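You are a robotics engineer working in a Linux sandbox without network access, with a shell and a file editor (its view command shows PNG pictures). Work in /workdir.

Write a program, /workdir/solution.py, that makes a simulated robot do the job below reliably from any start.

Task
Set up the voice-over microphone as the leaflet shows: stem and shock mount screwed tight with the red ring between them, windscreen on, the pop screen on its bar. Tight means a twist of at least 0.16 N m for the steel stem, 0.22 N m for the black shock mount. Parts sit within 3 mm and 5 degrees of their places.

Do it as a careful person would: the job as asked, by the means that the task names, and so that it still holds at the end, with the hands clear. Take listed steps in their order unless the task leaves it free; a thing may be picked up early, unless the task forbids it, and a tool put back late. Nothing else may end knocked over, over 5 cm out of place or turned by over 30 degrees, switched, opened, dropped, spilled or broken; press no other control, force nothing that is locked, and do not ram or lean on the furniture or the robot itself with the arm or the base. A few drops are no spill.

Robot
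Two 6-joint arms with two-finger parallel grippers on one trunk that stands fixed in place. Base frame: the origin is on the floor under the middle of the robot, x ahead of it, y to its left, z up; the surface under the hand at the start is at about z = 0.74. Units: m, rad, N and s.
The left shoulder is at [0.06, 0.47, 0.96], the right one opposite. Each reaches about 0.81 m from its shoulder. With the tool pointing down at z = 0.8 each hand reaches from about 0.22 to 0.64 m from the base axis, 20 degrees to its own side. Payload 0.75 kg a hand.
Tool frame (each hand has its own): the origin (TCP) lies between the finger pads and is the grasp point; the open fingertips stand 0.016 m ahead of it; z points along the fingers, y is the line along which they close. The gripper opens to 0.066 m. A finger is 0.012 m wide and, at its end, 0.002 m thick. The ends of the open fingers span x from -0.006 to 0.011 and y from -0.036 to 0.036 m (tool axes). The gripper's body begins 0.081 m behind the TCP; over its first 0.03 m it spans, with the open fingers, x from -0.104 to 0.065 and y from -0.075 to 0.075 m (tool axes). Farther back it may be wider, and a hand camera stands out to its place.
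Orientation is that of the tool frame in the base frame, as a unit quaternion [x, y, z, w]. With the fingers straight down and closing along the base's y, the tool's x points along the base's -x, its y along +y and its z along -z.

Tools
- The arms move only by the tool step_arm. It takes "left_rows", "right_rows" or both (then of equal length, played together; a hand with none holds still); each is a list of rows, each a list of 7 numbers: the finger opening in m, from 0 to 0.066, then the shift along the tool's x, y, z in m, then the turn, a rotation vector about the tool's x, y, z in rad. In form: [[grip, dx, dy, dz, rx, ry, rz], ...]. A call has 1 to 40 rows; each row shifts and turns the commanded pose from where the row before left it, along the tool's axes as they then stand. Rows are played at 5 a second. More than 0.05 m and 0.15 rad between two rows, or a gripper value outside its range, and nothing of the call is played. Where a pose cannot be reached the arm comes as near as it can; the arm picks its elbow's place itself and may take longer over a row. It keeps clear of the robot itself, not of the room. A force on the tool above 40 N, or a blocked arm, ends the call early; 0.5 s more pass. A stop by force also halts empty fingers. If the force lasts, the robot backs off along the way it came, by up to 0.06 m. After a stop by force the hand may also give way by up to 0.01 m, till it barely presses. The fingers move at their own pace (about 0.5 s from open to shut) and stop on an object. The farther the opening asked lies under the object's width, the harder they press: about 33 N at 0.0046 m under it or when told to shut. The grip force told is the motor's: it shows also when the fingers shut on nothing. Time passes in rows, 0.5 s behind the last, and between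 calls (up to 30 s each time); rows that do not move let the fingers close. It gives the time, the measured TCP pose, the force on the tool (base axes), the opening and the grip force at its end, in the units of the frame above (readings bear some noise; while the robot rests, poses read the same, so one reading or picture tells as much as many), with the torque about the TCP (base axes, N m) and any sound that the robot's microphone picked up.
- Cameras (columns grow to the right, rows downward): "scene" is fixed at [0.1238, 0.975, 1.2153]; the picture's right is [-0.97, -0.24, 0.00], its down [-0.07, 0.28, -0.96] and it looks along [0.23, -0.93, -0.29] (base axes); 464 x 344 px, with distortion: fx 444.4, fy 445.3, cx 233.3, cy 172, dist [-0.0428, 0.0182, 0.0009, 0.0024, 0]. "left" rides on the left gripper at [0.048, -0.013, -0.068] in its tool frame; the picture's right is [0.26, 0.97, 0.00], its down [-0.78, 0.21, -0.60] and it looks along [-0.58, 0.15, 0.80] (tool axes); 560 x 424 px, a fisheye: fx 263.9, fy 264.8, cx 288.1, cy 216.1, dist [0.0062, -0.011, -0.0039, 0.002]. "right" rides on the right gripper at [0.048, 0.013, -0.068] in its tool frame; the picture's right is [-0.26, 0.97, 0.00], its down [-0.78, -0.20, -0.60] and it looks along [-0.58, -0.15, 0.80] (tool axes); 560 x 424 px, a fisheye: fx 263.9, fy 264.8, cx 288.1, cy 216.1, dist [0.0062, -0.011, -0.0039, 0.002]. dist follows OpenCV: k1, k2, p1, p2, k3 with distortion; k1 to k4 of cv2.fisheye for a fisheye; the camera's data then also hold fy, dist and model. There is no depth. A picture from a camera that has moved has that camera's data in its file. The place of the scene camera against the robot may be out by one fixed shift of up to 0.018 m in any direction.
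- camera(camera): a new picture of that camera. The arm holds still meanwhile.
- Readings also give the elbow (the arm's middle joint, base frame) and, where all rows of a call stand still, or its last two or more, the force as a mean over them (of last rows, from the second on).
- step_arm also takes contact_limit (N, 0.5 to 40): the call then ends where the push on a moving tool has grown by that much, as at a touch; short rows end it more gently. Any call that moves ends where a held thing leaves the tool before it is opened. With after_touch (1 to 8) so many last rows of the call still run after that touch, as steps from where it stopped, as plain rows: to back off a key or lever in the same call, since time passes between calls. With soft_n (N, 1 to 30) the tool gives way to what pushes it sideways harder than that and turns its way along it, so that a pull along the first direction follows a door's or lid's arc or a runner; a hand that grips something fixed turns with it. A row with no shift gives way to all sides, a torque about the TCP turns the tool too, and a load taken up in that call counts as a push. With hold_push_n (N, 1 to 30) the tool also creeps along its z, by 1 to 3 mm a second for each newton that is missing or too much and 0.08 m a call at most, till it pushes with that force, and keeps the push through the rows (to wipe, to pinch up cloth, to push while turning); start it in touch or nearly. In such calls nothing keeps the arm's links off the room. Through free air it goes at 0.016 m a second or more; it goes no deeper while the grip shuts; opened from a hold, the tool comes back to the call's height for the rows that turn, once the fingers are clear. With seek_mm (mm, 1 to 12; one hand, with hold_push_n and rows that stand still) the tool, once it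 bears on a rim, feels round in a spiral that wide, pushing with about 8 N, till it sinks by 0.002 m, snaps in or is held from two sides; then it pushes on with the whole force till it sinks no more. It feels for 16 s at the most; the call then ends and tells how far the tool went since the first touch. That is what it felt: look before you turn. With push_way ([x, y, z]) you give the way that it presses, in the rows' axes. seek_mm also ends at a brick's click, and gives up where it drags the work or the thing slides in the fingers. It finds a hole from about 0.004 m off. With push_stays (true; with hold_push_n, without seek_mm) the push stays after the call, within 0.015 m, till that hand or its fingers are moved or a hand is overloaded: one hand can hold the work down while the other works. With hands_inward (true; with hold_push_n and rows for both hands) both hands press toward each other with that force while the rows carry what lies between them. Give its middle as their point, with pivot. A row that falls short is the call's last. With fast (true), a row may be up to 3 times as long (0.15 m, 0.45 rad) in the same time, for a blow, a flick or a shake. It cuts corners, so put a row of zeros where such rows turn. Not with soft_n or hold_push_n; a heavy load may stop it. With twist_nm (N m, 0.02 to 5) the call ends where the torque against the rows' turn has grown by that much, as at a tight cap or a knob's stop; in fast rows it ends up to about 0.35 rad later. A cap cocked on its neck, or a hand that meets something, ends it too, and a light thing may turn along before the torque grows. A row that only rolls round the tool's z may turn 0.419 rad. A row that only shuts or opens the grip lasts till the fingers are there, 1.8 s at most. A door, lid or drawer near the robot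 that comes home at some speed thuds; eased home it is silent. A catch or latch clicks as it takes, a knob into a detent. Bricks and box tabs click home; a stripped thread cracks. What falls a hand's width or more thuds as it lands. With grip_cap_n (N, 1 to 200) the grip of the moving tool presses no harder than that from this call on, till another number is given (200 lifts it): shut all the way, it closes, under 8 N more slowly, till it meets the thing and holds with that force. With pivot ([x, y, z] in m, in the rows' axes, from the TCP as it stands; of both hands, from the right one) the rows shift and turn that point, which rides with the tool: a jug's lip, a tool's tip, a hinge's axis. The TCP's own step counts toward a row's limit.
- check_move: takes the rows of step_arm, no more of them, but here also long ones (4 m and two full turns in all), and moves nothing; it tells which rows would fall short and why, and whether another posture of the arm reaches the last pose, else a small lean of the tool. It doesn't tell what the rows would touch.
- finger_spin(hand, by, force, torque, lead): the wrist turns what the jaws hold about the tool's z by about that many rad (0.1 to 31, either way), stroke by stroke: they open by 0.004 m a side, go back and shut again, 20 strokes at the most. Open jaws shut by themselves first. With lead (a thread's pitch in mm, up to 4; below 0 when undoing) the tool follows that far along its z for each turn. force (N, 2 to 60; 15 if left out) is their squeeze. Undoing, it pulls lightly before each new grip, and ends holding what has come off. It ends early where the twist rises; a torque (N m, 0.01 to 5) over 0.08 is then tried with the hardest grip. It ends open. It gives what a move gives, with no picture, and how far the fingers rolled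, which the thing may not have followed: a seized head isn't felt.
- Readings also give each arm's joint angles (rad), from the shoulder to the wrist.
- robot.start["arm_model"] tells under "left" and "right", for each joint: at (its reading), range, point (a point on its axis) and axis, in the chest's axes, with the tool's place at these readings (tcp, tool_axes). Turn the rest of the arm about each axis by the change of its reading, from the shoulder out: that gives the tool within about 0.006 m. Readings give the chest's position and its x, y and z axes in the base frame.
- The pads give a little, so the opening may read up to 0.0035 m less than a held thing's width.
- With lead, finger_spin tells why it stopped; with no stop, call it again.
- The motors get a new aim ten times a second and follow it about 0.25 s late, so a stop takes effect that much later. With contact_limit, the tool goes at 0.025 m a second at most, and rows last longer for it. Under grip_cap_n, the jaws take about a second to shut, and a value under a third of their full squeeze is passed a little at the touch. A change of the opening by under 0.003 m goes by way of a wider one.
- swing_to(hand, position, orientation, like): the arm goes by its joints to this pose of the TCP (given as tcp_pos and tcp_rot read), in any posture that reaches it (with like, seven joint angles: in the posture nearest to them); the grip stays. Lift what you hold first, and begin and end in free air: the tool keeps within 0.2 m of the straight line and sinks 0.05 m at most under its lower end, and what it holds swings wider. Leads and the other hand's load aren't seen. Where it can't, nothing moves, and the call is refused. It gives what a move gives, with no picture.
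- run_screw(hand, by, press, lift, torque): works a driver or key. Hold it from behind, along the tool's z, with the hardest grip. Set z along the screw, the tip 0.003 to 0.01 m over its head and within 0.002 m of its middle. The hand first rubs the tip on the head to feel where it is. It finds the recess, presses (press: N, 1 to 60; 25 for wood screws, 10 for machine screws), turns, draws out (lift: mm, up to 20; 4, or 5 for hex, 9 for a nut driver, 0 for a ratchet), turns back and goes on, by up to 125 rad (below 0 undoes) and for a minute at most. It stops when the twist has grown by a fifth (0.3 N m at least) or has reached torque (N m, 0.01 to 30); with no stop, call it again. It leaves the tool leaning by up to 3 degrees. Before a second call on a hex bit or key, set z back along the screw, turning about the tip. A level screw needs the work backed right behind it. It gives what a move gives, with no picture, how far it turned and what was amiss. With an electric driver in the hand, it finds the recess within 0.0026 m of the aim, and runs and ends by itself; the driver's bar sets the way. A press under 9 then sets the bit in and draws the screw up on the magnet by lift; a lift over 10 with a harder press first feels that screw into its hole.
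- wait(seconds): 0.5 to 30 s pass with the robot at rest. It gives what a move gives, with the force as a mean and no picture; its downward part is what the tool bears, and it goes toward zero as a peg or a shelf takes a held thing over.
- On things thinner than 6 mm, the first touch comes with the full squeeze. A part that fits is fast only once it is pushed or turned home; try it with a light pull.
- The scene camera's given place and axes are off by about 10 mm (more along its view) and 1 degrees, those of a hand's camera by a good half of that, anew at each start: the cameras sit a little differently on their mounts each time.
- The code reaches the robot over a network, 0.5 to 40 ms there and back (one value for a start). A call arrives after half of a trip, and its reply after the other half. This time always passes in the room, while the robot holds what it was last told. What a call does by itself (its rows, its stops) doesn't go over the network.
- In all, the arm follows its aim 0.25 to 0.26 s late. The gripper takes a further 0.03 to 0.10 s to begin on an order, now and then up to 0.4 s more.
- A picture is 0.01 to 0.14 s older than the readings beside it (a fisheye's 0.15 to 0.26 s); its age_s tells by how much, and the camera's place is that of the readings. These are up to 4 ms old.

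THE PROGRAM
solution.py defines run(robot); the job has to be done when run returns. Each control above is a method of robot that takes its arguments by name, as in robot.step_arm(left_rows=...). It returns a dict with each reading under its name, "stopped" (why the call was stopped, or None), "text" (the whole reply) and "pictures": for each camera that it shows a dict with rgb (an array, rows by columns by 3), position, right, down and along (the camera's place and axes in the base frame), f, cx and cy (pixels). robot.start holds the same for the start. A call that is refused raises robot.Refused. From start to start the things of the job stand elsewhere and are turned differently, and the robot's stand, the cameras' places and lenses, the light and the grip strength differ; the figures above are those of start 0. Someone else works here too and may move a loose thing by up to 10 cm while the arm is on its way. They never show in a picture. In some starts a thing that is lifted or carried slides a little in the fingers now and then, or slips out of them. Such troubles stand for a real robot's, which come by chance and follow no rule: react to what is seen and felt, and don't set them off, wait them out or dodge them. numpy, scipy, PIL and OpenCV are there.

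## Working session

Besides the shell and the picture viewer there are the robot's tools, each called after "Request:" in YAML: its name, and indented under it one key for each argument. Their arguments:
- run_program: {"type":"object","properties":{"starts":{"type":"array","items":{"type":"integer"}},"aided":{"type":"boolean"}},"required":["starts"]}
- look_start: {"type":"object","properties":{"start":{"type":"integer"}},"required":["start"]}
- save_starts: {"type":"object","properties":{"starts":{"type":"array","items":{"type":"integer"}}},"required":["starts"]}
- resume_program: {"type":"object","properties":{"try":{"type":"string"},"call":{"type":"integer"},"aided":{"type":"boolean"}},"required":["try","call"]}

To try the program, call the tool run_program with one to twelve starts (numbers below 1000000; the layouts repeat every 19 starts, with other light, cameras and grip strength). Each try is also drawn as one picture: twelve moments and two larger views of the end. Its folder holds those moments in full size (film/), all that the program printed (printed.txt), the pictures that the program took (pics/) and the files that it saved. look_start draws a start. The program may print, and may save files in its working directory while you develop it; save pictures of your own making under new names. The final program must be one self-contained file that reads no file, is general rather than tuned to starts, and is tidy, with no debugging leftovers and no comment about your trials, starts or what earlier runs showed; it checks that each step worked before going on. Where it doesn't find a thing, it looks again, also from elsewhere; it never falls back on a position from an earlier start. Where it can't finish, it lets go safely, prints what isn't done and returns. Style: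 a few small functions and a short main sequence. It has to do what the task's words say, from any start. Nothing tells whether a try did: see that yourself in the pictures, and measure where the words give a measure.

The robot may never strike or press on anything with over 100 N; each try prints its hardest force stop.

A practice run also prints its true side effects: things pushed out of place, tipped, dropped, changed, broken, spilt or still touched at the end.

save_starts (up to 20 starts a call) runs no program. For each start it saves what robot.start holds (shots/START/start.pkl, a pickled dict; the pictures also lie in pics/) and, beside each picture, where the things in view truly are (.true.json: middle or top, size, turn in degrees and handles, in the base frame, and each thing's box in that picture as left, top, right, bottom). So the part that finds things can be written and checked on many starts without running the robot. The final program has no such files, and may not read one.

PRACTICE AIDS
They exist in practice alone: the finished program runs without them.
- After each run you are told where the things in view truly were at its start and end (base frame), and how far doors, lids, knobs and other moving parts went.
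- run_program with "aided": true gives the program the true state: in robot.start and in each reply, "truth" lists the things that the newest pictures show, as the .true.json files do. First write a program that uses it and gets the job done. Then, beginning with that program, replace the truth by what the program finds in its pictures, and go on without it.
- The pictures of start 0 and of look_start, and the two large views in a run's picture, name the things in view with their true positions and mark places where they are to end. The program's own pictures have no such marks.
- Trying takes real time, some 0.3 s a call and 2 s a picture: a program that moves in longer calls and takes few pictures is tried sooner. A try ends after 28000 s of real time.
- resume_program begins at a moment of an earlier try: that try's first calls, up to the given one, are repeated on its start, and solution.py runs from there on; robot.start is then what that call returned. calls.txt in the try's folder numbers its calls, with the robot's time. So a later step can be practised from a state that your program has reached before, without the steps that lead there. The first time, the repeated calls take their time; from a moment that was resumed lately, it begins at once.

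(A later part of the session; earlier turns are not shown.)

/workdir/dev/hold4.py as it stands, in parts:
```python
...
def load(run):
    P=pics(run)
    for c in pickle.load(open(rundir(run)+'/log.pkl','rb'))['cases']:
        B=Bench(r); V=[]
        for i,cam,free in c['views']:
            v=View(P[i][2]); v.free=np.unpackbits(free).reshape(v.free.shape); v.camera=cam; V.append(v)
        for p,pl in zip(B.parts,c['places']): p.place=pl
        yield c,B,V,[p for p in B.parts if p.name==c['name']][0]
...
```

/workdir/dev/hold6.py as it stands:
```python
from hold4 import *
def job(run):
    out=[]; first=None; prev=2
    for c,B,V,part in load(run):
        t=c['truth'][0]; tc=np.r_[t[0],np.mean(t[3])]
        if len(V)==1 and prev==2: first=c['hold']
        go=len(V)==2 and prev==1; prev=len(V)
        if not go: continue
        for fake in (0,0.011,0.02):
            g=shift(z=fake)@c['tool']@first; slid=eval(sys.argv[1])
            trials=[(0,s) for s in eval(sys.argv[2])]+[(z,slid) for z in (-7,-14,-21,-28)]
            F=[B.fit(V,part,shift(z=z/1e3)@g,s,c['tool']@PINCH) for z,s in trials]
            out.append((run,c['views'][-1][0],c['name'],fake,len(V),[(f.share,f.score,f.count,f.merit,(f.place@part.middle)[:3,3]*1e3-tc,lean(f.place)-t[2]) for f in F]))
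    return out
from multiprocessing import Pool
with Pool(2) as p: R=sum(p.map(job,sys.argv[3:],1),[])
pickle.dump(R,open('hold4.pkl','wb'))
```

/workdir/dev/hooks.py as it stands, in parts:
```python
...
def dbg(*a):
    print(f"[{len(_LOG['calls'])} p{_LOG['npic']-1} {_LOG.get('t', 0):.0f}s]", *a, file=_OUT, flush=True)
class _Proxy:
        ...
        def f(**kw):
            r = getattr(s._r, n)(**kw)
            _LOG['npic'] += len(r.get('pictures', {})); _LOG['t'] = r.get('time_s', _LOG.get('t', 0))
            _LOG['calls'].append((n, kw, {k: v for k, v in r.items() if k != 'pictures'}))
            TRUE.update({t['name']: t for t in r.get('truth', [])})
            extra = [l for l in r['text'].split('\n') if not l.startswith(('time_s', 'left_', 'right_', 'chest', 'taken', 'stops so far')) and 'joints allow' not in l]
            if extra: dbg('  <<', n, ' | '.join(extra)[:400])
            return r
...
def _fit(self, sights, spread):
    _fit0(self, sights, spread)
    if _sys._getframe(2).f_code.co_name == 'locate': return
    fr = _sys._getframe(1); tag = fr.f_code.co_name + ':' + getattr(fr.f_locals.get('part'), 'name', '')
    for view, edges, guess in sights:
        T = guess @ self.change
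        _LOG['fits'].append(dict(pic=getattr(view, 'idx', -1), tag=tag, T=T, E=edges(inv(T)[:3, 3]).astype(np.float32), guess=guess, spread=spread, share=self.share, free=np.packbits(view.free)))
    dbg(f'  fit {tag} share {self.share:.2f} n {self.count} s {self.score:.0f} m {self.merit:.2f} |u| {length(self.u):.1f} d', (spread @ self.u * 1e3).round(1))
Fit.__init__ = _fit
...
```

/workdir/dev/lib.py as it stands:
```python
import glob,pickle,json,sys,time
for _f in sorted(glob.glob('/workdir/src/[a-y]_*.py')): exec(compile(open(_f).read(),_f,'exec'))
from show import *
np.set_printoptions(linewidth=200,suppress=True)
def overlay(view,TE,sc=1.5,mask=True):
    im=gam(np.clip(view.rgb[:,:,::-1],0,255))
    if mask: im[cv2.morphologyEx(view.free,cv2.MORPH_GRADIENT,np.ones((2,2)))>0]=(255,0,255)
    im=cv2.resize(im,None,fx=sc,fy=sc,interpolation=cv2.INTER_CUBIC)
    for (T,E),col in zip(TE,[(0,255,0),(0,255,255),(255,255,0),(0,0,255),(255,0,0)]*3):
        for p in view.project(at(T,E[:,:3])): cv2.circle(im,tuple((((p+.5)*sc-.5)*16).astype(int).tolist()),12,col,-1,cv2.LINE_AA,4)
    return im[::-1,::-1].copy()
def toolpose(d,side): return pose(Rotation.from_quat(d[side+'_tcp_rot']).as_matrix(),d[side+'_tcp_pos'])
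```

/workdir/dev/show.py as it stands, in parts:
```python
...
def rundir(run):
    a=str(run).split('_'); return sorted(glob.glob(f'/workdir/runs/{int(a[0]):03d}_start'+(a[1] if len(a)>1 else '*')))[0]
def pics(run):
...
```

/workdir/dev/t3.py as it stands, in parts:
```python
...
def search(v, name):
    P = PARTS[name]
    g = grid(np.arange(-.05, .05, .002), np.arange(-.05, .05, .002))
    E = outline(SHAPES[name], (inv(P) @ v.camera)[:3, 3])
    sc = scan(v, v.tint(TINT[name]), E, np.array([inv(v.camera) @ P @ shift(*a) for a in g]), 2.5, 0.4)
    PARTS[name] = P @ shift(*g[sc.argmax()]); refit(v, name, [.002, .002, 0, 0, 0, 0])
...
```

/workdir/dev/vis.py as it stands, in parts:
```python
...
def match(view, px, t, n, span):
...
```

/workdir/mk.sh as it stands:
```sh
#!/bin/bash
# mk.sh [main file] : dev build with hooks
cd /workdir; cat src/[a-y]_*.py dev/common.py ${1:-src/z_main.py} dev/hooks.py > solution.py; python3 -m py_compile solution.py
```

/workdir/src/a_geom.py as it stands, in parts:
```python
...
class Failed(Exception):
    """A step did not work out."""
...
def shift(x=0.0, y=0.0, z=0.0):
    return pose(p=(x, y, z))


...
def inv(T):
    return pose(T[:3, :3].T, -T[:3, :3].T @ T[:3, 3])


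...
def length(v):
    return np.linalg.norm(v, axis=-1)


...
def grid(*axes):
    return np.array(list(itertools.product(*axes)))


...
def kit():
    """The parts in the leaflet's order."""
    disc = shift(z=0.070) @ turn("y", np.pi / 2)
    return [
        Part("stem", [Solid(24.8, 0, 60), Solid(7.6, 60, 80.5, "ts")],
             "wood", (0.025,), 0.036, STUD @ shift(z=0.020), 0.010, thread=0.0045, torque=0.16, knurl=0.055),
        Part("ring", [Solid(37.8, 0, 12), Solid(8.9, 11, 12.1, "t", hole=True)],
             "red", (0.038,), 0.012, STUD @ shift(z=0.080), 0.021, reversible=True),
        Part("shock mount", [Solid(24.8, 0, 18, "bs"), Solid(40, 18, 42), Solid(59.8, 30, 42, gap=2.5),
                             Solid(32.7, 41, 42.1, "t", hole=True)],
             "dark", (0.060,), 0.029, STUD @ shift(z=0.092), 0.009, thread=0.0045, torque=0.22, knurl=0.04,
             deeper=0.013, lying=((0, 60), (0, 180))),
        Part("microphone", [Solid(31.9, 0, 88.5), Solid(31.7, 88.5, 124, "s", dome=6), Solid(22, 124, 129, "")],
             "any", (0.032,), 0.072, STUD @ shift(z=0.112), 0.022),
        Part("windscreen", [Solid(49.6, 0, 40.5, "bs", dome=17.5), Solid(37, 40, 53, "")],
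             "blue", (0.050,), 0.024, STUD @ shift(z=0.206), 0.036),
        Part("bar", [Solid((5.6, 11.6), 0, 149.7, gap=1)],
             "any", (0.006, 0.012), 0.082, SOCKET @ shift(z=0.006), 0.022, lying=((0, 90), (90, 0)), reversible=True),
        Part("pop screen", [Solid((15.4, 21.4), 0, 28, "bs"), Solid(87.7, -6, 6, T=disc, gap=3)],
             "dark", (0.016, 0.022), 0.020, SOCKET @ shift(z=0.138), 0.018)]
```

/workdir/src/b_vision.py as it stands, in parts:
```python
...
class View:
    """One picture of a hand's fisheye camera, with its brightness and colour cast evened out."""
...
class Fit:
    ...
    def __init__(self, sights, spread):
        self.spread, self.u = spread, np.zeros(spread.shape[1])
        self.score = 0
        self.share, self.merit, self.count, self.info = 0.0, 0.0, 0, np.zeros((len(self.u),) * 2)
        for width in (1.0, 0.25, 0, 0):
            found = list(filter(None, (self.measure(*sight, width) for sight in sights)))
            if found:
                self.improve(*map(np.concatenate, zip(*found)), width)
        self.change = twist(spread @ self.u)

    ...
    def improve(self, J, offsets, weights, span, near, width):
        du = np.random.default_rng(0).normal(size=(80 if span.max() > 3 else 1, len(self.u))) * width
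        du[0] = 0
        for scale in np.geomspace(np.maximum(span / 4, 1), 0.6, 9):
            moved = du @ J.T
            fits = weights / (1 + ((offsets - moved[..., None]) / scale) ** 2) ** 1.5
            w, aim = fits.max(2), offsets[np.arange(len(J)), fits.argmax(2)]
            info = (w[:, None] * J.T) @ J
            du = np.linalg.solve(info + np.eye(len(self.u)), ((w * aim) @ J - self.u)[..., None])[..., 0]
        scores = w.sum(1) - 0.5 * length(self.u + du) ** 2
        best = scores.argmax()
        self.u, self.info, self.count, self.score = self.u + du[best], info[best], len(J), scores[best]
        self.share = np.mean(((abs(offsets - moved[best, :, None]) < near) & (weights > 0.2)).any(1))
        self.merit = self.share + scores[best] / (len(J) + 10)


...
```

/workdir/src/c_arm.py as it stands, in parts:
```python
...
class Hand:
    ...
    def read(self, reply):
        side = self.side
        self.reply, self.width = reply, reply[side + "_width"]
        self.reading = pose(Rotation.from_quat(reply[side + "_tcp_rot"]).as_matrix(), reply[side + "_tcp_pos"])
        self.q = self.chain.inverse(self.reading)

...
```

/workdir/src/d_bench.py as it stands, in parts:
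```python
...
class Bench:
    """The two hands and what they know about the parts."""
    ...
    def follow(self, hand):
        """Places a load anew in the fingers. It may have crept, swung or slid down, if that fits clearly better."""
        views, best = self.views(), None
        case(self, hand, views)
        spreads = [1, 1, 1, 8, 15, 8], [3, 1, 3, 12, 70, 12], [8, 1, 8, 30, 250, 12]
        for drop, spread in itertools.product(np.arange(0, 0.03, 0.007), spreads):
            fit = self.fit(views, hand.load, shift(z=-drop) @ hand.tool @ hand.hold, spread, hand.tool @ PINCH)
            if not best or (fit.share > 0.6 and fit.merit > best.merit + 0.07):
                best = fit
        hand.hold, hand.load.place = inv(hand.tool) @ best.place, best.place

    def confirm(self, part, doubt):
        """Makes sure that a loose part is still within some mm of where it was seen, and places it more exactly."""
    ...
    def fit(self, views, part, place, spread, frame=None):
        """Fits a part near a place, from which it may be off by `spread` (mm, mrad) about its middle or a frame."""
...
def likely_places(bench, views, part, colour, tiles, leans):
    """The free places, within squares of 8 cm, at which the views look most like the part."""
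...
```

```bash
cd /workdir/dev; cat > srch4.py <<'E'
from lib import *
import lib,re
lib.dbg=lambda *a: None; lib.mm=lambda T: T
r=type('R',(),{})(); r.start=pickle.load(open('../shots/1/start.pkl','rb'))
def setup(run,which=0):
    P=pics(run); L=pickle.load(open(rundir(run)+'/log.pkl','rb'))
    found=[re.match(r"\[\d+ p(\d+) .*found ([a-z ]+) .*(\[\(.*)",l) for l in open(rundir(run)+'/dbg.txt') if '] found' in l]
    found=[m for m in found if m]
    if not found: return
    k=sorted({int(m[1]) for m in found})[int(which)]; tr={m[2]:eval(m[3])[0] for m in found if int(m[1])==k}; views=[]
    for i in range(k-5,k+1):
        v=View(P[i][2]); F=[f for f in L['fits'] if f['pic']==i and f['tag'].startswith('correct') and f['share']>.55]
        v.free=np.unpackbits(F[-1]['free']).reshape(v.free.shape); v.camera=inv(F[-1]['T']); views.append(v)
    return views,tr
def job(run):
    s=setup(run)
    if not s: return run
    views,tr=s; B=Bench(r); out=[]
    for part in B.parts[1:]: part.place=shift(*np.array(tr[part.name][0])/1e3)
    part=B.parts[0]
    for col in sys.argv[1].split(','):
        G=list(likely_places(B,views,part,col,0.08*grid(range(-2,2),range(-4,5))-[0.04,0],[(0,0)]))
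        e=[length(g[:2,3]*1e3-tr['stem'][0]) for g in G]; out.append(f"{col}#{np.argmin(e)} {min(e):.0f}")
    return run+' '+' '.join(out)
if __name__=='__main__':
  from multiprocessing import Pool
  runs=[f"{int(d[8:11])}_{d[17:]}" for a in sys.argv[2:] for d in sorted(glob.glob(f'../runs/{int(a):03d}_*'))]
  with Pool(2) as p:
    print(' | '.join(p.imap(job,runs)))
E
time python3 srch4.py wood,any 17 22 23 26 27; python3 show.py 27_247 "[6,7,8,9]" 2 1.3
```

```text
17_20 wood#0 3 any#0 3 | 17_33 wood#2 3 any#0 3 | 17_35 wood#2 3 any#0 3 | 17_40 wood#2 3 any#0 3 | 17_43 wood#4 3 any#0 3 | 17_45 wood#3 2 any#0 2 | 22_14 wood#1 3 any#0 3 | 22_17 wood#0 1 any#0 1 | 22_200 wood#0 3 any#0 3 | 22_206 wood#1 3 any#0 3 | 22_208 wood#2 3 any#0 3 | 22_213 wood#9 3 any#0 3 | 22_214 wood#0 3 any#0 3 | 22_224 wood#0 2 any#0 2 | 22_228 wood#1 3 any#0 3 | 22_233 wood#0 3 any#0 3 | 22_236 wood#0 1 any#0 1 | 22_237 | 23_201 wood#2 2 any#0 2 | 23_202 wood#0 3 any#0 3 | 23_203 wood#0 3 any#0 3 | 23_204 wood#4 3 any#0 3 | 23_205 wood#1 2 any#0 2 | 23_207 wood#0 1 any#0 1 | 26_240 wood#3 3 any#0 3 | 26_241 wood#1 3 any#0 3 | 26_242 wood#5 3 any#0 3 | 26_243 wood#0 2 any#0 2 | 27_244 wood#1 3 any#0 3 | 27_245 wood#0 1 any#0 1 | 27_246 wood#6 3 any#0 3 | 27_247 wood#4 91 any#0 3
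real	0m43.170s
user	1m11.487s
sys	0m1.762s
```

View /workdir/pics/v.png

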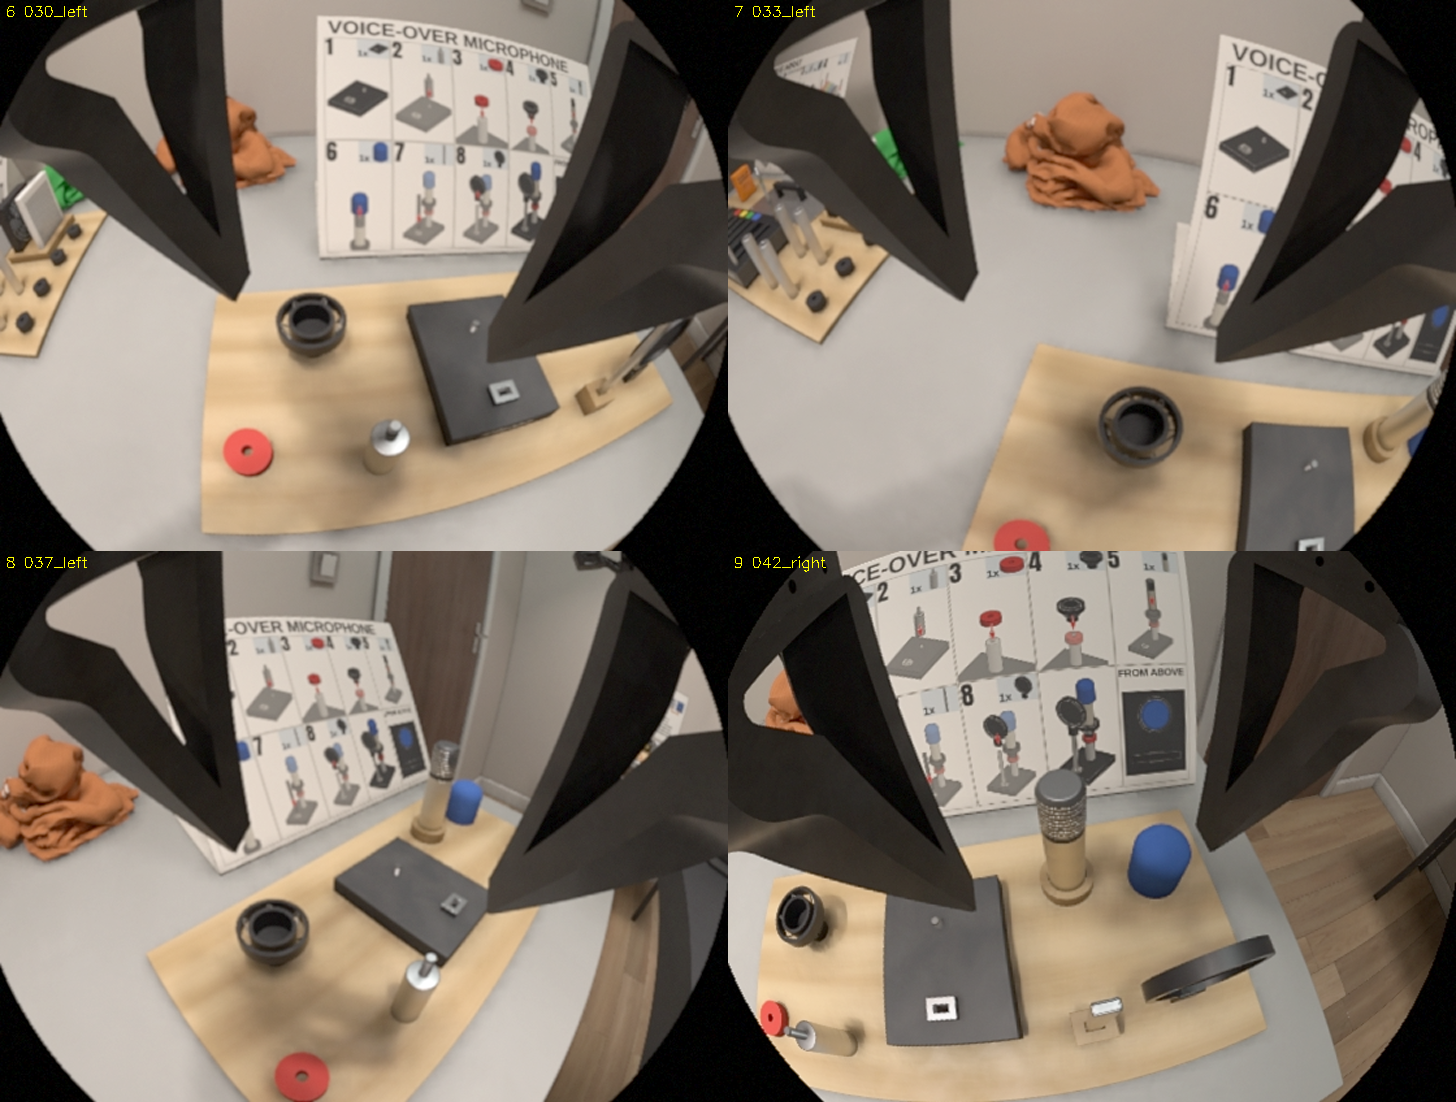

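```bash
cd /workdir; sed -i 's/"wood", (0.025,), 0.036/"any", (0.025,), 0.036/' src/a_geom.py; cat > dev/shares.py <<'E'
import glob,re,sys,collections
D=collections.defaultdict(list)
for d in sorted(sum([glob.glob(f'/workdir/runs/{int(a):03d}_*') for a in sys.argv[1:]],[])):
    S=[]; pic=None
    for l in open(d+'/dbg.txt'):
        if m:=re.search(r"p(\d+) .*fit fit:([a-z ]+) share ([\d.]+)",l):
            if m[1]!=pic:
                if len(S)==1: D[name,'confirm'].append((S[0],d[-3:]+'p'+pic))
                S=[]
            pic,name=m[1],m[2]; S.append(float(m[3]))
        if (m:=re.search(r"\] ([a-z ]+) (over|fed|gap) ",l)) and S: D[m[1],m[2]].append((max(S),d[-3:]+'p'+pic)); S=[]
for k in sorted(D): v=sorted(D[k]); print(k,len(v),'med',v[len(v)//2][0],' '.join(f'{a}@{b}' for a,b in v[:5]))
E
python3 dev/shares.py 25 26 27
```

```text
('bar', 'confirm') 13 med 0.9 0.69@214p113 0.88@200p106 0.89@208p133 0.89@237p103 0.89@237p104
('bar', 'fed') 4 med 0.92 0.87@208p139 0.88@237p110 0.92@214p119 0.95@200p114
('bar', 'gap') 4 med 0.88 0.87@200p116 0.87@214p121 0.88@237p112 0.89@208p141
('bar', 'over') 4 med 0.94 0.85@208p137 0.93@214p117 0.94@200p112 0.94@237p108
('microphone', 'confirm') 21 med 0.9 0.83@247p103 0.86@208p98 0.88@208p101 0.88@214p85 0.89@200p84
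('microphone', 'fed') 5 med 0.99 0.98@200p92 0.99@208p108 0.99@214p96 1.0@214p92 1.0@237p87
('microphone', 'gap') 4 med 0.98 0.89@208p110 0.95@214p98 0.98@200p94 0.98@237p89
('microphone', 'over') 5 med 0.95 0.91@208p106 0.95@200p90 0.95@237p85 0.99@214p94 1.0@214p90
('pop screen', 'confirm') 23 med 0.94 0.86@237p115 0.87@237p116 0.88@200p121 0.88@237p117 0.9@200p118
('pop screen', 'fed') 5 med 0.92 0.86@208p150 0.89@214p133 0.92@200p128 0.92@200p145 0.96@237p123
('pop screen', 'gap') 5 med 0.87 0.54@200p130 0.84@208p152 0.87@214p135 0.9@200p147 0.97@237p125
('pop screen', 'over') 5 med 0.89 0.8@208p148 0.86@200p143 0.89@214p131 0.91@237p121 0.92@200p126
('ring', 'confirm') 33 med 0.99 0.65@247p61 0.8@247p60 0.82@244p65 0.84@247p59 0.9@237p41
('ring', 'fed') 6 med 0.96 0.86@214p51 0.89@237p48 0.9@208p64 0.96@200p53 0.99@244p71
('ring', 'gap') 6 med 0.99 0.97@208p66 0.97@237p50 0.99@200p55 0.99@214p53 0.99@244p73
('ring', 'over') 6 med 1.0 0.9@237p46 0.93@214p49 0.95@208p62 1.0@200p51 1.0@244p69
('shock mount', 'confirm') 36 med 0.93 0.35@244p86 0.6@244p85 0.65@244p93 0.67@244p94 0.71@244p95
('shock mount', 'fed') 7 med 0.91 0.43@244p107 0.83@208p75 0.86@214p63 0.91@200p64 0.91@244p124
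('shock mount', 'gap') 108 med 0.92 0.22@244p109 0.85@244p126 0.85@244p129 0.85@244p131 0.85@244p134
('shock mount', 'over') 11 med 0.81 0.45@244p101 0.48@244p103 0.48@244p105 0.48@244p99 0.49@244p97
('stem', 'confirm') 61 med 0.91 0.52@243p22 0.6@243p21 0.73@244p23 0.74@214p13 0.75@237p13
('stem', 'fed') 10 med 0.9 0.8@200p21 0.88@244p28 0.89@241p27 0.89@247p34 0.9@214p21
('stem', 'gap') 123 med 0.82 0.66@244p33 0.67@244p35 0.68@244p32 0.68@244p34 0.68@244p36
('stem', 'over') 10 med 0.97 0.87@244p26 0.93@214p19 0.94@241p25 0.95@200p19 0.95@247p32
('windscreen', 'confirm') 16 med 0.93 0.15@208p111 0.65@214p102 0.65@237p92 0.86@200p95 0.87@237p93
('windscreen', 'fed') 4 med 0.98 0.78@214p108 0.79@237p99 0.98@208p127 0.99@200p103
('windscreen', 'gap') 4 med 0.98 0.96@237p101 0.97@200p105 0.98@208p129 0.98@214p110
('windscreen', 'over') 4 med 0.86 0.8@208p125 0.81@214p106 0.86@237p97 0.91@200p101
```

```bash
cd /workdir; python3 - <<'E'
p='src/d_bench.py'; s=open(p).read()
s=s.replace('''            if not best or (fit.share > 0.6 and fit.merit > best.merit + 0.07):
                best = fit
''','''            if not best or (fit.share > 0.6 and fit.merit > best.merit + 0.07):
                best = fit
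        if best.share < 0.55:
            raise Failed(f"the {hand.load.name} is not seen as it should lie in the fingers")
''')
open(p,'w').write(s)
p='src/b_vision.py'; s=open(p).read()
s=s.replace("self.score = 0\n        ","").replace("self.u, self.info, self.count, self.score = self.u + du[best], info[best], len(J), scores[best]","self.u, self.info, self.count = self.u + du[best], info[best], len(J)")
open(p,'w').write(s)
E
sed -i 's/ s {self.score:.0f}//' dev/hooks.py; sed -i 's/f.score/0/' dev/hold4.py dev/hold6.py; ./mk.sh; cp -r src keep/src28
```

```text
(no output)
```

Request:
run_program:
  starts: [248,249,250,251,252,253,254,255,256,257,258,259]
  aided: true

```text
start 248: the program ran to its end; ended at 1058 s after 858 calls; force stops 0; side effects: none; picture: runs/028_start248/film.png
truly, at the start (base frame, m): red damper ring middle [0.282, 0.179, 0.755], turned 94.0 degrees; silver microphone middle [0.425, -0.095, 0.814], turned -90.0 degrees; blue windscreen middle [0.415, -0.175, 0.778], turned -90.0 degrees; flat steel bar middle [0.295, -0.09, 0.824], turned -90.0 degrees; round pop screen middle [0.305, -0.165, 0.806], turned -90.0 degrees; steel stem middle [0.295, 0.13, 0.789], turned -90.0 degrees; black shock mount middle [0.41, 0.17, 0.77], turned -90.0 degrees; microphone foot middle [0.365, 0.02, 0.764], turned -90.0 degrees; microphone leaflet middle [0.605, -0.043, 0.873], turned -89.0 degrees; microphone parts board middle [0.365, 0.02, 0.755], turned -90.0 degrees
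truly, at the end (base frame, m): red damper ring middle [0.398, 0.024, 0.835], turned 96.0 degrees; silver microphone middle [0.399, 0.025, 0.926], turned -91.0 degrees; blue windscreen middle [0.399, 0.024, 0.984], turned -118.0 degrees; flat steel bar middle [0.326, 0.021, 0.83], turned -88.0 degrees; round pop screen middle [0.326, 0.022, 0.944], turned -88.0 degrees; steel stem middle [0.398, 0.024, 0.81], turned 68.0 degrees; black shock mount middle [0.398, 0.024, 0.862], turned 44.0 degrees; silver sleeve middle [0.445, 0.595, 0.792], turned -90.0 degrees; black thumb nut middle [0.445, 0.535, 0.757], turned -90.0 degrees; silver sleeve middle [0.445, 0.65, 0.792], turned -90.0 degrees; black thumb nut middle [0.565, 0.535, 0.757], turned -90.0 degrees; white dust filter middle [0.625, 0.585, 0.802], turned -90.0 degrees; black fan cassette middle [0.625, 0.645, 0.798], turned -90.0 degrees
The stem is fitted.
The ring is fitted.
The shock mount is fitted.
The microphone is fitted.
Trouble: the windscreen is no longer where it was.
The windscreen is fitted.
The bar is fitted.
Trouble: the pop screen is not seen on its seat.
The pop screen is fitted.
The microphone is set up.

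start 249: the program ran to its end; ended at 913 s after 734 calls; force stops 0; side effects: none; picture: runs/028_start249/film.png
truly, at the start (base frame, m): red damper ring middle [0.295, 0.16, 0.755], turned -90.0 degrees; silver microphone middle [0.425, -0.145, 0.814], turned -90.0 degrees; blue windscreen middle [0.415, -0.225, 0.778], turned -90.0 degrees; flat steel bar middle [0.295, -0.14, 0.824], turned -90.0 degrees; round pop screen middle [0.305, -0.215, 0.806], turned -90.0 degrees; steel stem middle [0.295, 0.08, 0.789], turned -90.0 degrees; black shock mount middle [0.41, 0.12, 0.77], turned -90.0 degrees; microphone foot middle [0.365, -0.03, 0.764], turned -90.0 degrees; microphone parts board middle [0.365, -0.03, 0.755], turned -90.0 degrees; microphone leaflet middle [0.649, -0.093, 0.873], turned -92.0 degrees
truly, at the end (base frame, m): red damper ring middle [0.399, -0.029, 0.835], turned -42.0 degrees; silver microphone middle [0.399, -0.028, 0.926], turned -90.0 degrees; blue windscreen middle [0.399, -0.028, 0.984], turned -105.0 degrees; flat steel bar middle [0.326, -0.028, 0.83], turned -90.0 degrees; round pop screen middle [0.325, -0.028, 0.944], turned -90.0 degrees; steel stem middle [0.398, -0.029, 0.81], turned 89.0 degrees; black shock mount middle [0.398, -0.029, 0.862], turned 58.0 degrees; silver sleeve middle [0.445, 0.545, 0.792], turned -90.0 degrees; black thumb nut middle [0.445, 0.485, 0.757], turned -90.0 degrees; silver sleeve middle [0.445, 0.6, 0.792], turned -90.0 degrees; silver sleeve middle [0.51, 0.6, 0.792], turned -90.0 degrees; black thumb nut middle [0.565, 0.485, 0.757], turned -90.0 degrees; white dust filter middle [0.625, 0.535, 0.802], turned -90.0 degrees; black fan cassette middle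 [0.625, 0.595, 0.798], turned -90.0 degrees; black thumb nut middle [0.625, 0.485, 0.757], turned -90.0 degrees
The stem is fitted.
The ring is fitted.
The shock mount is fitted.
The microphone is fitted.
The windscreen is fitted.
The bar is fitted.
The pop screen is fitted.
The microphone is set up.

start 250: the program ran to its end; ended at 924 s after 751 calls; force stops 0; side effects: none; picture: runs/028_start250/film.png
truly, at the start (base frame, m): red damper ring middle [0.34, 0.139, 0.755], turned 19.0 degrees; silver microphone middle [0.475, -0.145, 0.814], turned -90.0 degrees; blue windscreen middle [0.465, -0.225, 0.778], turned -90.0 degrees; flat steel bar middle [0.345, -0.14, 0.824], turned -90.0 degrees; round pop screen middle [0.355, -0.215, 0.806], turned -90.0 degrees; steel stem middle [0.345, 0.08, 0.789], turned -90.0 degrees; black shock mount middle [0.471, 0.108, 0.77], turned 6.0 degrees; microphone foot middle [0.415, -0.03, 0.764], turned -90.0 degrees; microphone parts board middle [0.415, -0.03, 0.755], turned -90.0 degrees; microphone leaflet middle [0.657, -0.077, 0.873], turned -90.0 degrees
truly, at the end (base frame, m): red damper ring middle [0.446, -0.033, 0.835], turned 5.0 degrees; silver microphone middle [0.445, -0.033, 0.926], turned -91.0 degrees; blue windscreen middle [0.445, -0.033, 0.984], turned -106.0 degrees; flat steel bar middle [0.372, -0.031, 0.83], turned -92.0 degrees; round pop screen middle [0.373, -0.031, 0.944], turned -92.0 degrees; steel stem middle [0.445, -0.033, 0.81], turned 73.0 degrees; black shock mount middle [0.445, -0.033, 0.862], turned -179.0 degrees; silver sleeve middle [0.495, 0.545, 0.792], turned -90.0 degrees; black thumb nut middle [0.495, 0.485, 0.757], turned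 -90.0 degrees; silver sleeve middle [0.56, 0.545, 0.792], turned -90.0 degrees; black thumb nut middle [0.555, 0.485, 0.757], turned -90.0 degrees; silver sleeve middle [0.56, 0.6, 0.792], turned -90.0 degrees; white dust filter middle [0.675, 0.535, 0.802], turned -90.0 degrees; black fan cassette middle [0.675, 0.595, 0.798], turned -90.0 degrees
The stem is fitted.
The ring is fitted.
The shock mount is fitted.
The microphone is fitted.
The windscreen is fitted.
The bar is fitted.
The pop screen is fitted.
The microphone is set up.

start 251: the program ran to its end; ended at 1043 s after 867 calls; force stops 0; side effects: none; picture: runs/028_start251/film.png
truly, at the start (base frame, m): red damper ring middle [0.445, 0.21, 0.755], turned -90.0 degrees; silver microphone middle [0.575, -0.095, 0.814], turned -90.0 degrees; blue windscreen middle [0.576, -0.168, 0.778], turned 74.0 degrees; flat steel bar middle [0.445, -0.09, 0.824], turned -90.0 degrees; round pop screen middle [0.455, -0.165, 0.806], turned -90.0 degrees; steel stem middle [0.445, 0.13, 0.789], turned -90.0 degrees; black shock mount middle [0.56, 0.17, 0.77], turned -90.0 degrees; microphone foot middle [0.515, 0.02, 0.764], turned -90.0 degrees; microphone parts board middle [0.515, 0.02, 0.755], turned -90.0 degrees
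truly, at the end (base frame, m): red damper ring middle [0.546, 0.022, 0.835], turned -45.0 degrees; silver microphone middle [0.546, 0.021, 0.926], turned -104.0 degrees; blue windscreen middle [0.547, 0.022, 0.984], turned 56.0 degrees; flat steel bar middle [0.474, 0.022, 0.83], turned -90.0 degrees; round pop screen middle [0.475, 0.022, 0.944], turned -89.0 degrees; steel stem middle [0.547, 0.022, 0.81], turned 121.0 degrees; black shock mount middle [0.547, 0.022, 0.862], turned 103.0 degrees; silver sleeve middle [0.595, 0.595, 0.792], turned -90.0 degrees; black thumb nut middle [0.595, 0.535, 0.757], turned -90.0 degrees
The stem is fitted.
The ring is fitted.
The shock mount is fitted.
The microphone is fitted.
The windscreen is fitted.
The bar is fitted.
The pop screen is fitted.
The microphone is set up.

start 252: the program ran to its end; ended at 979 s after 781 calls; force stops 0; side effects: none; picture: runs/028_start252/film.png
truly, at the start (base frame, m): red damper ring middle [0.412, 0.219, 0.755], turned -108.0 degrees; silver microphone middle [0.525, -0.095, 0.814], turned -90.0 degrees; blue windscreen middle [0.534, -0.172, 0.778], turned 38.0 degrees; flat steel bar middle [0.395, -0.09, 0.824], turned -90.0 degrees; round pop screen middle [0.405, -0.165, 0.806], turned -90.0 degrees; steel stem middle [0.395, 0.13, 0.789], turned -90.0 degrees; black shock mount middle [0.51, 0.17, 0.77], turned -90.0 degrees; microphone foot middle [0.465, 0.02, 0.764], turned -90.0 degrees; microphone parts board middle [0.465, 0.02, 0.755], turned -90.0 degrees
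truly, at the end (base frame, m): red damper ring middle [0.496, 0.022, 0.835], turned -70.0 degrees; silver microphone middle [0.495, 0.021, 0.926], turned -121.0 degrees; blue windscreen middle [0.495, 0.022, 0.984], turned 38.0 degrees; flat steel bar middle [0.423, 0.022, 0.83], turned -90.0 degrees; round pop screen middle [0.423, 0.022, 0.944], turned -90.0 degrees; steel stem middle [0.495, 0.022, 0.81], turned 90.0 degrees; black shock mount middle [0.495, 0.022, 0.862], turned 86.0 degrees; silver sleeve middle [0.545, 0.595, 0.792], turned -90.0 degrees; black thumb nut middle [0.545, 0.535, 0.757], turned -90.0 degrees; silver sleeve middle [0.545, 0.65, 0.792], turned -90.0 degrees
The stem is fitted.
The ring is fitted.
The shock mount is fitted.
The microphone is fitted.
The windscreen is fitted.
The bar is fitted.
The pop screen is fitted.
The microphone is set up.

start 253: the program ran to its end; ended at 915 s after 740 calls; force stops 0; side effects: none; picture: runs/028_start253/film.png
truly, at the start (base frame, m): red damper ring middle [0.395, 0.11, 0.755], turned -90.0 degrees; silver microphone middle [0.525, -0.195, 0.814], turned -90.0 degrees; blue windscreen middle [0.525, -0.293, 0.778], turned 0.0 degrees; flat steel bar middle [0.395, -0.19, 0.824], turned -90.0 degrees; round pop screen middle [0.405, -0.265, 0.806], turned -90.0 degrees; steel stem middle [0.395, 0.03, 0.789], turned -90.0 degrees; black shock mount middle [0.51, 0.07, 0.77], turned -90.0 degrees; microphone foot middle [0.465, -0.08, 0.764], turned -90.0 degrees; microphone parts board middle [0.465, -0.08, 0.755], turned -90.0 degrees
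truly, at the end (base frame, m): red damper ring middle [0.495, -0.082, 0.835], turned -111.0 degrees; silver microphone middle [0.495, -0.081, 0.926], turned -75.0 degrees; blue windscreen middle [0.496, -0.081, 0.984], turned -15.0 degrees; flat steel bar middle [0.423, -0.08, 0.83], turned -92.0 degrees; round pop screen middle [0.423, -0.08, 0.944], turned -91.0 degrees; steel stem middle [0.495, -0.082, 0.81], turned 89.0 degrees; black shock mount middle [0.495, -0.082, 0.862], turned 40.0 degrees; silver sleeve middle [0.545, 0.495, 0.792], turned -90.0 degrees; black thumb nut middle [0.545, 0.435, 0.757], turned -90.0 degrees
The stem is fitted.
The ring is fitted.
The shock mount is fitted.
The microphone is fitted.
The windscreen is fitted.
The bar is fitted.
The pop screen is fitted.
The microphone is set up.

start 254: the program ran to its end; ended at 1016 s after 832 calls; force stops 0; side effects: none; picture: runs/028_start254/film.png
truly, at the start (base frame, m): red damper ring middle [0.295, 0.21, 0.755], turned -90.0 degrees; silver microphone middle [0.425, -0.095, 0.814], turned -90.0 degrees; blue windscreen middle [0.415, -0.175, 0.778], turned -90.0 degrees; flat steel bar middle [0.295, -0.09, 0.824], turned -90.0 degrees; round pop screen middle [0.305, -0.165, 0.806], turned -90.0 degrees; steel stem middle [0.282, 0.142, 0.789], turned -178.0 degrees; black shock mount middle [0.41, 0.17, 0.77], turned -90.0 degrees; microphone foot middle [0.365, 0.02, 0.764], turned -90.0 degrees; microphone parts board middle [0.365, 0.02, 0.755], turned -90.0 degrees; microphone leaflet middle [0.646, -0.027, 0.873], turned -85.0 degrees
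truly, at the end (base frame, m): red damper ring middle [0.395, 0.021, 0.835], turned -97.0 degrees; silver microphone middle [0.396, 0.022, 0.926], turned -106.0 degrees; blue windscreen middle [0.395, 0.022, 0.984], turned -170.0 degrees; flat steel bar middle [0.323, 0.021, 0.83], turned -90.0 degrees; round pop screen middle [0.323, 0.021, 0.944], turned -91.0 degrees; steel stem middle [0.395, 0.021, 0.81], turned 2.0 degrees; black shock mount middle [0.395, 0.021, 0.862], turned 66.0 degrees; silver sleeve middle [0.445, 0.595, 0.792], turned -90.0 degrees; black thumb nut middle [0.445, 0.535, 0.757], turned -90.0 degrees; silver sleeve middle [0.51, 0.595, 0.792], turned -90.0 degrees; silver sleeve middle [0.445, 0.65, 0.792], turned -90.0 degrees; silver sleeve middle [0.51, 0.65, 0.792], turned -90.0 degrees; black thumb nut middle [0.565, 0.535, 0.757], turned -90.0 degrees; white dust filter middle [0.625, 0.585, 0.802], turned -90.0 degrees; black thumb nut middle [0.625, 0.535, 0.757], turned -90.0 degrees; black fan cassette middle [0.625, 0.645, 0.798], turned -90.0 degrees
The stem is fitted.
The ring is fitted.
The shock mount is fitted.
The microphone is fitted.
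Trouble: the windscreen is no longer where it was.
The windscreen is fitted.
The bar is fitted.
The pop screen is fitted.
The microphone is set up.

start 255: the program ran to its end; ended at 918 s after 743 calls; force stops 0; side effects: none; picture: runs/028_start255/film.png
truly, at the start (base frame, m): red damper ring middle [0.308, 0.09, 0.755], turned -9.0 degrees; silver microphone middle [0.425, -0.195, 0.814], turned -90.0 degrees; blue windscreen middle [0.434, -0.263, 0.778], turned -70.0 degrees; flat steel bar middle [0.295, -0.19, 0.824], turned -90.0 degrees; round pop screen middle [0.305, -0.265, 0.806], turned -90.0 degrees; steel stem middle [0.31, 0.013, 0.789], turned 96.0 degrees; black shock mount middle [0.41, 0.07, 0.77], turned -90.0 degrees; microphone foot middle [0.365, -0.08, 0.764], turned -90.0 degrees; microphone parts board middle [0.365, -0.08, 0.755], turned -90.0 degrees; microphone leaflet middle [0.65, -0.142, 0.873], turned -92.0 degrees; black thumb nut middle [0.445, 0.435, 0.757], turned -90.0 degrees
truly, at the end (base frame, m): red damper ring middle [0.396, -0.081, 0.835], turned -14.0 degrees; silver microphone middle [0.396, -0.081, 0.926], turned -89.0 degrees; blue windscreen middle [0.396, -0.081, 0.984], turned -69.0 degrees; flat steel bar middle [0.323, -0.08, 0.83], turned -91.0 degrees; round pop screen middle [0.323, -0.08, 0.944], turned -91.0 degrees; steel stem middle [0.396, -0.081, 0.81], turned -101.0 degrees; black shock mount middle [0.396, -0.081, 0.862], turned 81.0 degrees; silver sleeve middle [0.445, 0.495, 0.792], turned -90.0 degrees; silver sleeve middle [0.445, 0.55, 0.792], turned -90.0 degrees; silver sleeve middle [0.51, 0.495, 0.792], turned -90.0 degrees; black thumb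 nut middle [0.445, 0.435, 0.757], turned -90.0 degrees; silver sleeve middle [0.51, 0.55, 0.792], turned -90.0 degrees; black thumb nut middle [0.505, 0.435, 0.757], turned -90.0 degrees; white dust filter middle [0.625, 0.485, 0.802], turned -90.0 degrees; black fan cassette middle [0.625, 0.545, 0.798], turned -90.0 degrees; black thumb nut middle [0.625, 0.435, 0.757], turned -90.0 degrees
The stem is fitted.
The ring is fitted.
The shock mount is fitted.
The microphone is fitted.
The windscreen is fitted.
The bar is fitted.
The pop screen is fitted.
The microphone is set up.

start 256: the program ran to its end; ended at 940 s after 763 calls; force stops 0; side effects: none; picture: runs/028_start256/film.png
truly, at the start (base frame, m): red damper ring middle [0.401, 0.225, 0.755], turned -75.0 degrees; silver microphone middle [0.525, -0.095, 0.814], turned -90.0 degrees; blue windscreen middle [0.515, -0.175, 0.778], turned -90.0 degrees; flat steel bar middle [0.395, -0.09, 0.824], turned -90.0 degrees; round pop screen middle [0.405, -0.165, 0.806], turned -90.0 degrees; steel stem middle [0.407, 0.114, 0.789], turned 29.0 degrees; black shock mount middle [0.51, 0.17, 0.77], turned -90.0 degrees; microphone foot middle [0.465, 0.02, 0.764], turned -90.0 degrees; microphone parts board middle [0.465, 0.02, 0.755], turned -90.0 degrees
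truly, at the end (base frame, m): red damper ring middle [0.498, 0.021, 0.835], turned -25.0 degrees; silver microphone middle [0.497, 0.02, 0.926], turned -117.0 degrees; blue windscreen middle [0.497, 0.02, 0.984], turned -115.0 degrees; flat steel bar middle [0.425, 0.02, 0.83], turned -90.0 degrees; round pop screen middle [0.425, 0.021, 0.944], turned -90.0 degrees; steel stem middle [0.497, 0.02, 0.81], turned -151.0 degrees; black shock mount middle [0.497, 0.02, 0.862], turned 68.0 degrees
The stem is fitted.
The ring is fitted.
The shock mount is fitted.
The microphone is fitted.
The windscreen is fitted.
The bar is fitted.
The pop screen is fitted.
The microphone is set up.

start 257: the program ran to its end; ended at 969 s after 829 calls; force stops 0; side effects: none; picture: runs/028_start257/film.png
truly, at the start (base frame, m): red damper ring middle [0.445, 0.11, 0.755], turned -90.0 degrees; silver microphone middle [0.575, -0.195, 0.814], turned -90.0 degrees; blue windscreen middle [0.565, -0.275, 0.778], turned -90.0 degrees; flat steel bar middle [0.445, -0.19, 0.824], turned -90.0 degrees; round pop screen middle [0.455, -0.265, 0.806], turned -90.0 degrees; steel stem middle [0.445, 0.03, 0.789], turned -90.0 degrees; black shock mount middle [0.56, 0.07, 0.77], turned -90.0 degrees; microphone foot middle [0.515, -0.08, 0.764], turned -90.0 degrees; microphone parts board middle [0.515, -0.08, 0.755], turned -90.0 degrees; microphone leaflet middle [0.762, -0.15, 0.873], turned -86.0 degrees
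truly, at the end (base frame, m): red damper ring middle [0.547, -0.078, 0.835], turned -120.0 degrees; silver microphone middle [0.547, -0.078, 0.926], turned -90.0 degrees; blue windscreen middle [0.548, -0.079, 0.984], turned -118.0 degrees; flat steel bar middle [0.474, -0.078, 0.83], turned -90.0 degrees; round pop screen middle [0.475, -0.079, 0.944], turned -90.0 degrees; steel stem middle [0.547, -0.079, 0.81], turned 89.0 degrees; black shock mount middle [0.547, -0.079, 0.862], turned 25.0 degrees; silver sleeve middle [0.595, 0.495, 0.792], turned -90.0 degrees; silver sleeve middle [0.595, 0.55, 0.792], turned -90.0 degrees; black thumb nut middle [0.595, 0.435, 0.757], turned -90.0 degrees; silver sleeve middle [0.66, 0.495, 0.792], turned -90.0 degrees; silver sleeve middle [0.66, 0.55, 0.792], turned -90.0 degrees
The stem is fitted.
The ring is fitted.
The shock mount is fitted.
The microphone is fitted.
The windscreen is fitted.
The bar is fitted.
The pop screen is fitted.
The microphone is set up.

start 258: the program ran to its end; ended at 993 s after 793 calls; force stops 0; side effects: none; picture: runs/028_start258/film.png
truly, at the start (base frame, m): red damper ring middle [0.305, 0.048, 0.755], turned -118.0 degrees; silver microphone middle [0.425, -0.245, 0.814], turned -90.0 degrees; blue windscreen middle [0.415, -0.325, 0.778], turned -90.0 degrees; flat steel bar middle [0.295, -0.24, 0.824], turned -90.0 degrees; round pop screen middle [0.305, -0.315, 0.806], turned -90.0 degrees; steel stem middle [0.315, -0.034, 0.789], turned -73.0 degrees; black shock mount middle [0.41, 0.02, 0.77], turned -90.0 degrees; microphone foot middle [0.365, -0.13, 0.764], turned -90.0 degrees; microphone parts board middle [0.365, -0.13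, 0.755], turned -90.0 degrees; black thumb nut middle [0.445, 0.385, 0.757], turned -90.0 degrees; black thumb nut middle [0.505, 0.385, 0.757], turned -90.0 degrees; silver sleeve middle [0.445, 0.445, 0.792], turned -90.0 degrees; black thumb nut middle [0.565, 0.385, 0.757], turned -90.0 degrees; microphone leaflet middle [0.689, -0.215, 0.873], turned -92.0 degrees
truly, at the end (base frame, m): red damper ring middle [0.397, -0.127, 0.835], turned -118.0 degrees; silver microphone middle [0.397, -0.127, 0.926], turned -90.0 degrees; blue windscreen middle [0.397, -0.128, 0.984], turned -77.0 degrees; flat steel bar middle [0.325, -0.127, 0.83], turned -90.0 degrees; round pop screen middle [0.325, -0.128, 0.944], turned -90.0 degrees; steel stem middle [0.397, -0.127, 0.81], turned 92.0 degrees; black shock mount middle [0.397, -0.127, 0.862], turned 57.0 degrees; silver sleeve middle [0.445, 0.445, 0.792], turned -90.0 degrees; silver sleeve middle [0.445, 0.5, 0.792], turned -90.0 degrees; silver sleeve middle [0.51, 0.445, 0.792], turned -90.0 degrees; silver sleeve middle [0.51, 0.5, 0.792], turned -90.0 degrees; black thumb nut middle [0.445, 0.385, 0.757], turned -90.0 degrees; black thumb nut middle [0.505, 0.385, 0.757], turned -90.0 degrees; white dust filter middle [0.625, 0.435, 0.802], turned -90.0 degrees; black fan cassette middle [0.625, 0.495, 0.798], turned -90.0 degrees; drive chassis middle [0.478, 0.69, 0.817], turned -90.0 degrees
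The stem is fitted.
The ring is fitted.
The shock mount is fitted.
The microphone is fitted.
The windscreen is fitted.
Trouble: the bar is not seen on its seat.
The bar is fitted.
The pop screen is fitted.
The microphone is set up.

start 259: the program ran to its end; ended at 954 s after 760 calls; force stops 0; side effects: none; picture: runs/028_start259/film.png
truly, at the start (base frame, m): red damper ring middle [0.337, 0.129, 0.755], turned -100.0 degrees; silver microphone middle [0.475, -0.195, 0.814], turned -90.0 degrees; blue windscreen middle [0.452, -0.257, 0.778], turned -84.0 degrees; flat steel bar middle [0.345, -0.19, 0.824], turned -90.0 degrees; round pop screen middle [0.355, -0.265, 0.806], turned -90.0 degrees; steel stem middle [0.345, 0.03, 0.789], turned -90.0 degrees; black shock mount middle [0.46, 0.07, 0.77], turned -90.0 degrees; microphone foot middle [0.415, -0.08, 0.764], turned -90.0 degrees; microphone parts board middle [0.415, -0.08, 0.755], turned -90.0 degrees; microphone leaflet middle [0.661, -0.113, 0.873], turned -87.0 degrees
truly, at the end (base frame, m): red damper ring middle [0.449, -0.077, 0.835], turned -115.0 degrees; silver microphone middle [0.449, -0.077, 0.926], turned -90.0 degrees; blue windscreen middle [0.449, -0.077, 0.984], turned -130.0 degrees; flat steel bar middle [0.376, -0.077, 0.83], turned -90.0 degrees; round pop screen middle [0.377, -0.077, 0.944], turned -90.0 degrees; steel stem middle [0.449, -0.077, 0.81], turned 89.0 degrees; black shock mount middle [0.449, -0.077, 0.862], turned 44.0 degrees; silver sleeve middle [0.56, 0.495, 0.792], turned -90.0 degrees; black thumb nut middle [0.555, 0.435, 0.757], turned -90.0 degrees; white dust filter middle [0.675, 0.485, 0.802], turned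 -90.0 degrees; black fan cassette middle [0.675, 0.545, 0.798], turned -90.0 degrees
The stem is fitted.
The ring is fitted.
The shock mount is fitted.
The microphone is fitted.
The windscreen is fitted.
The bar is fitted.
The pop screen is fitted.
The microphone is set up.
```

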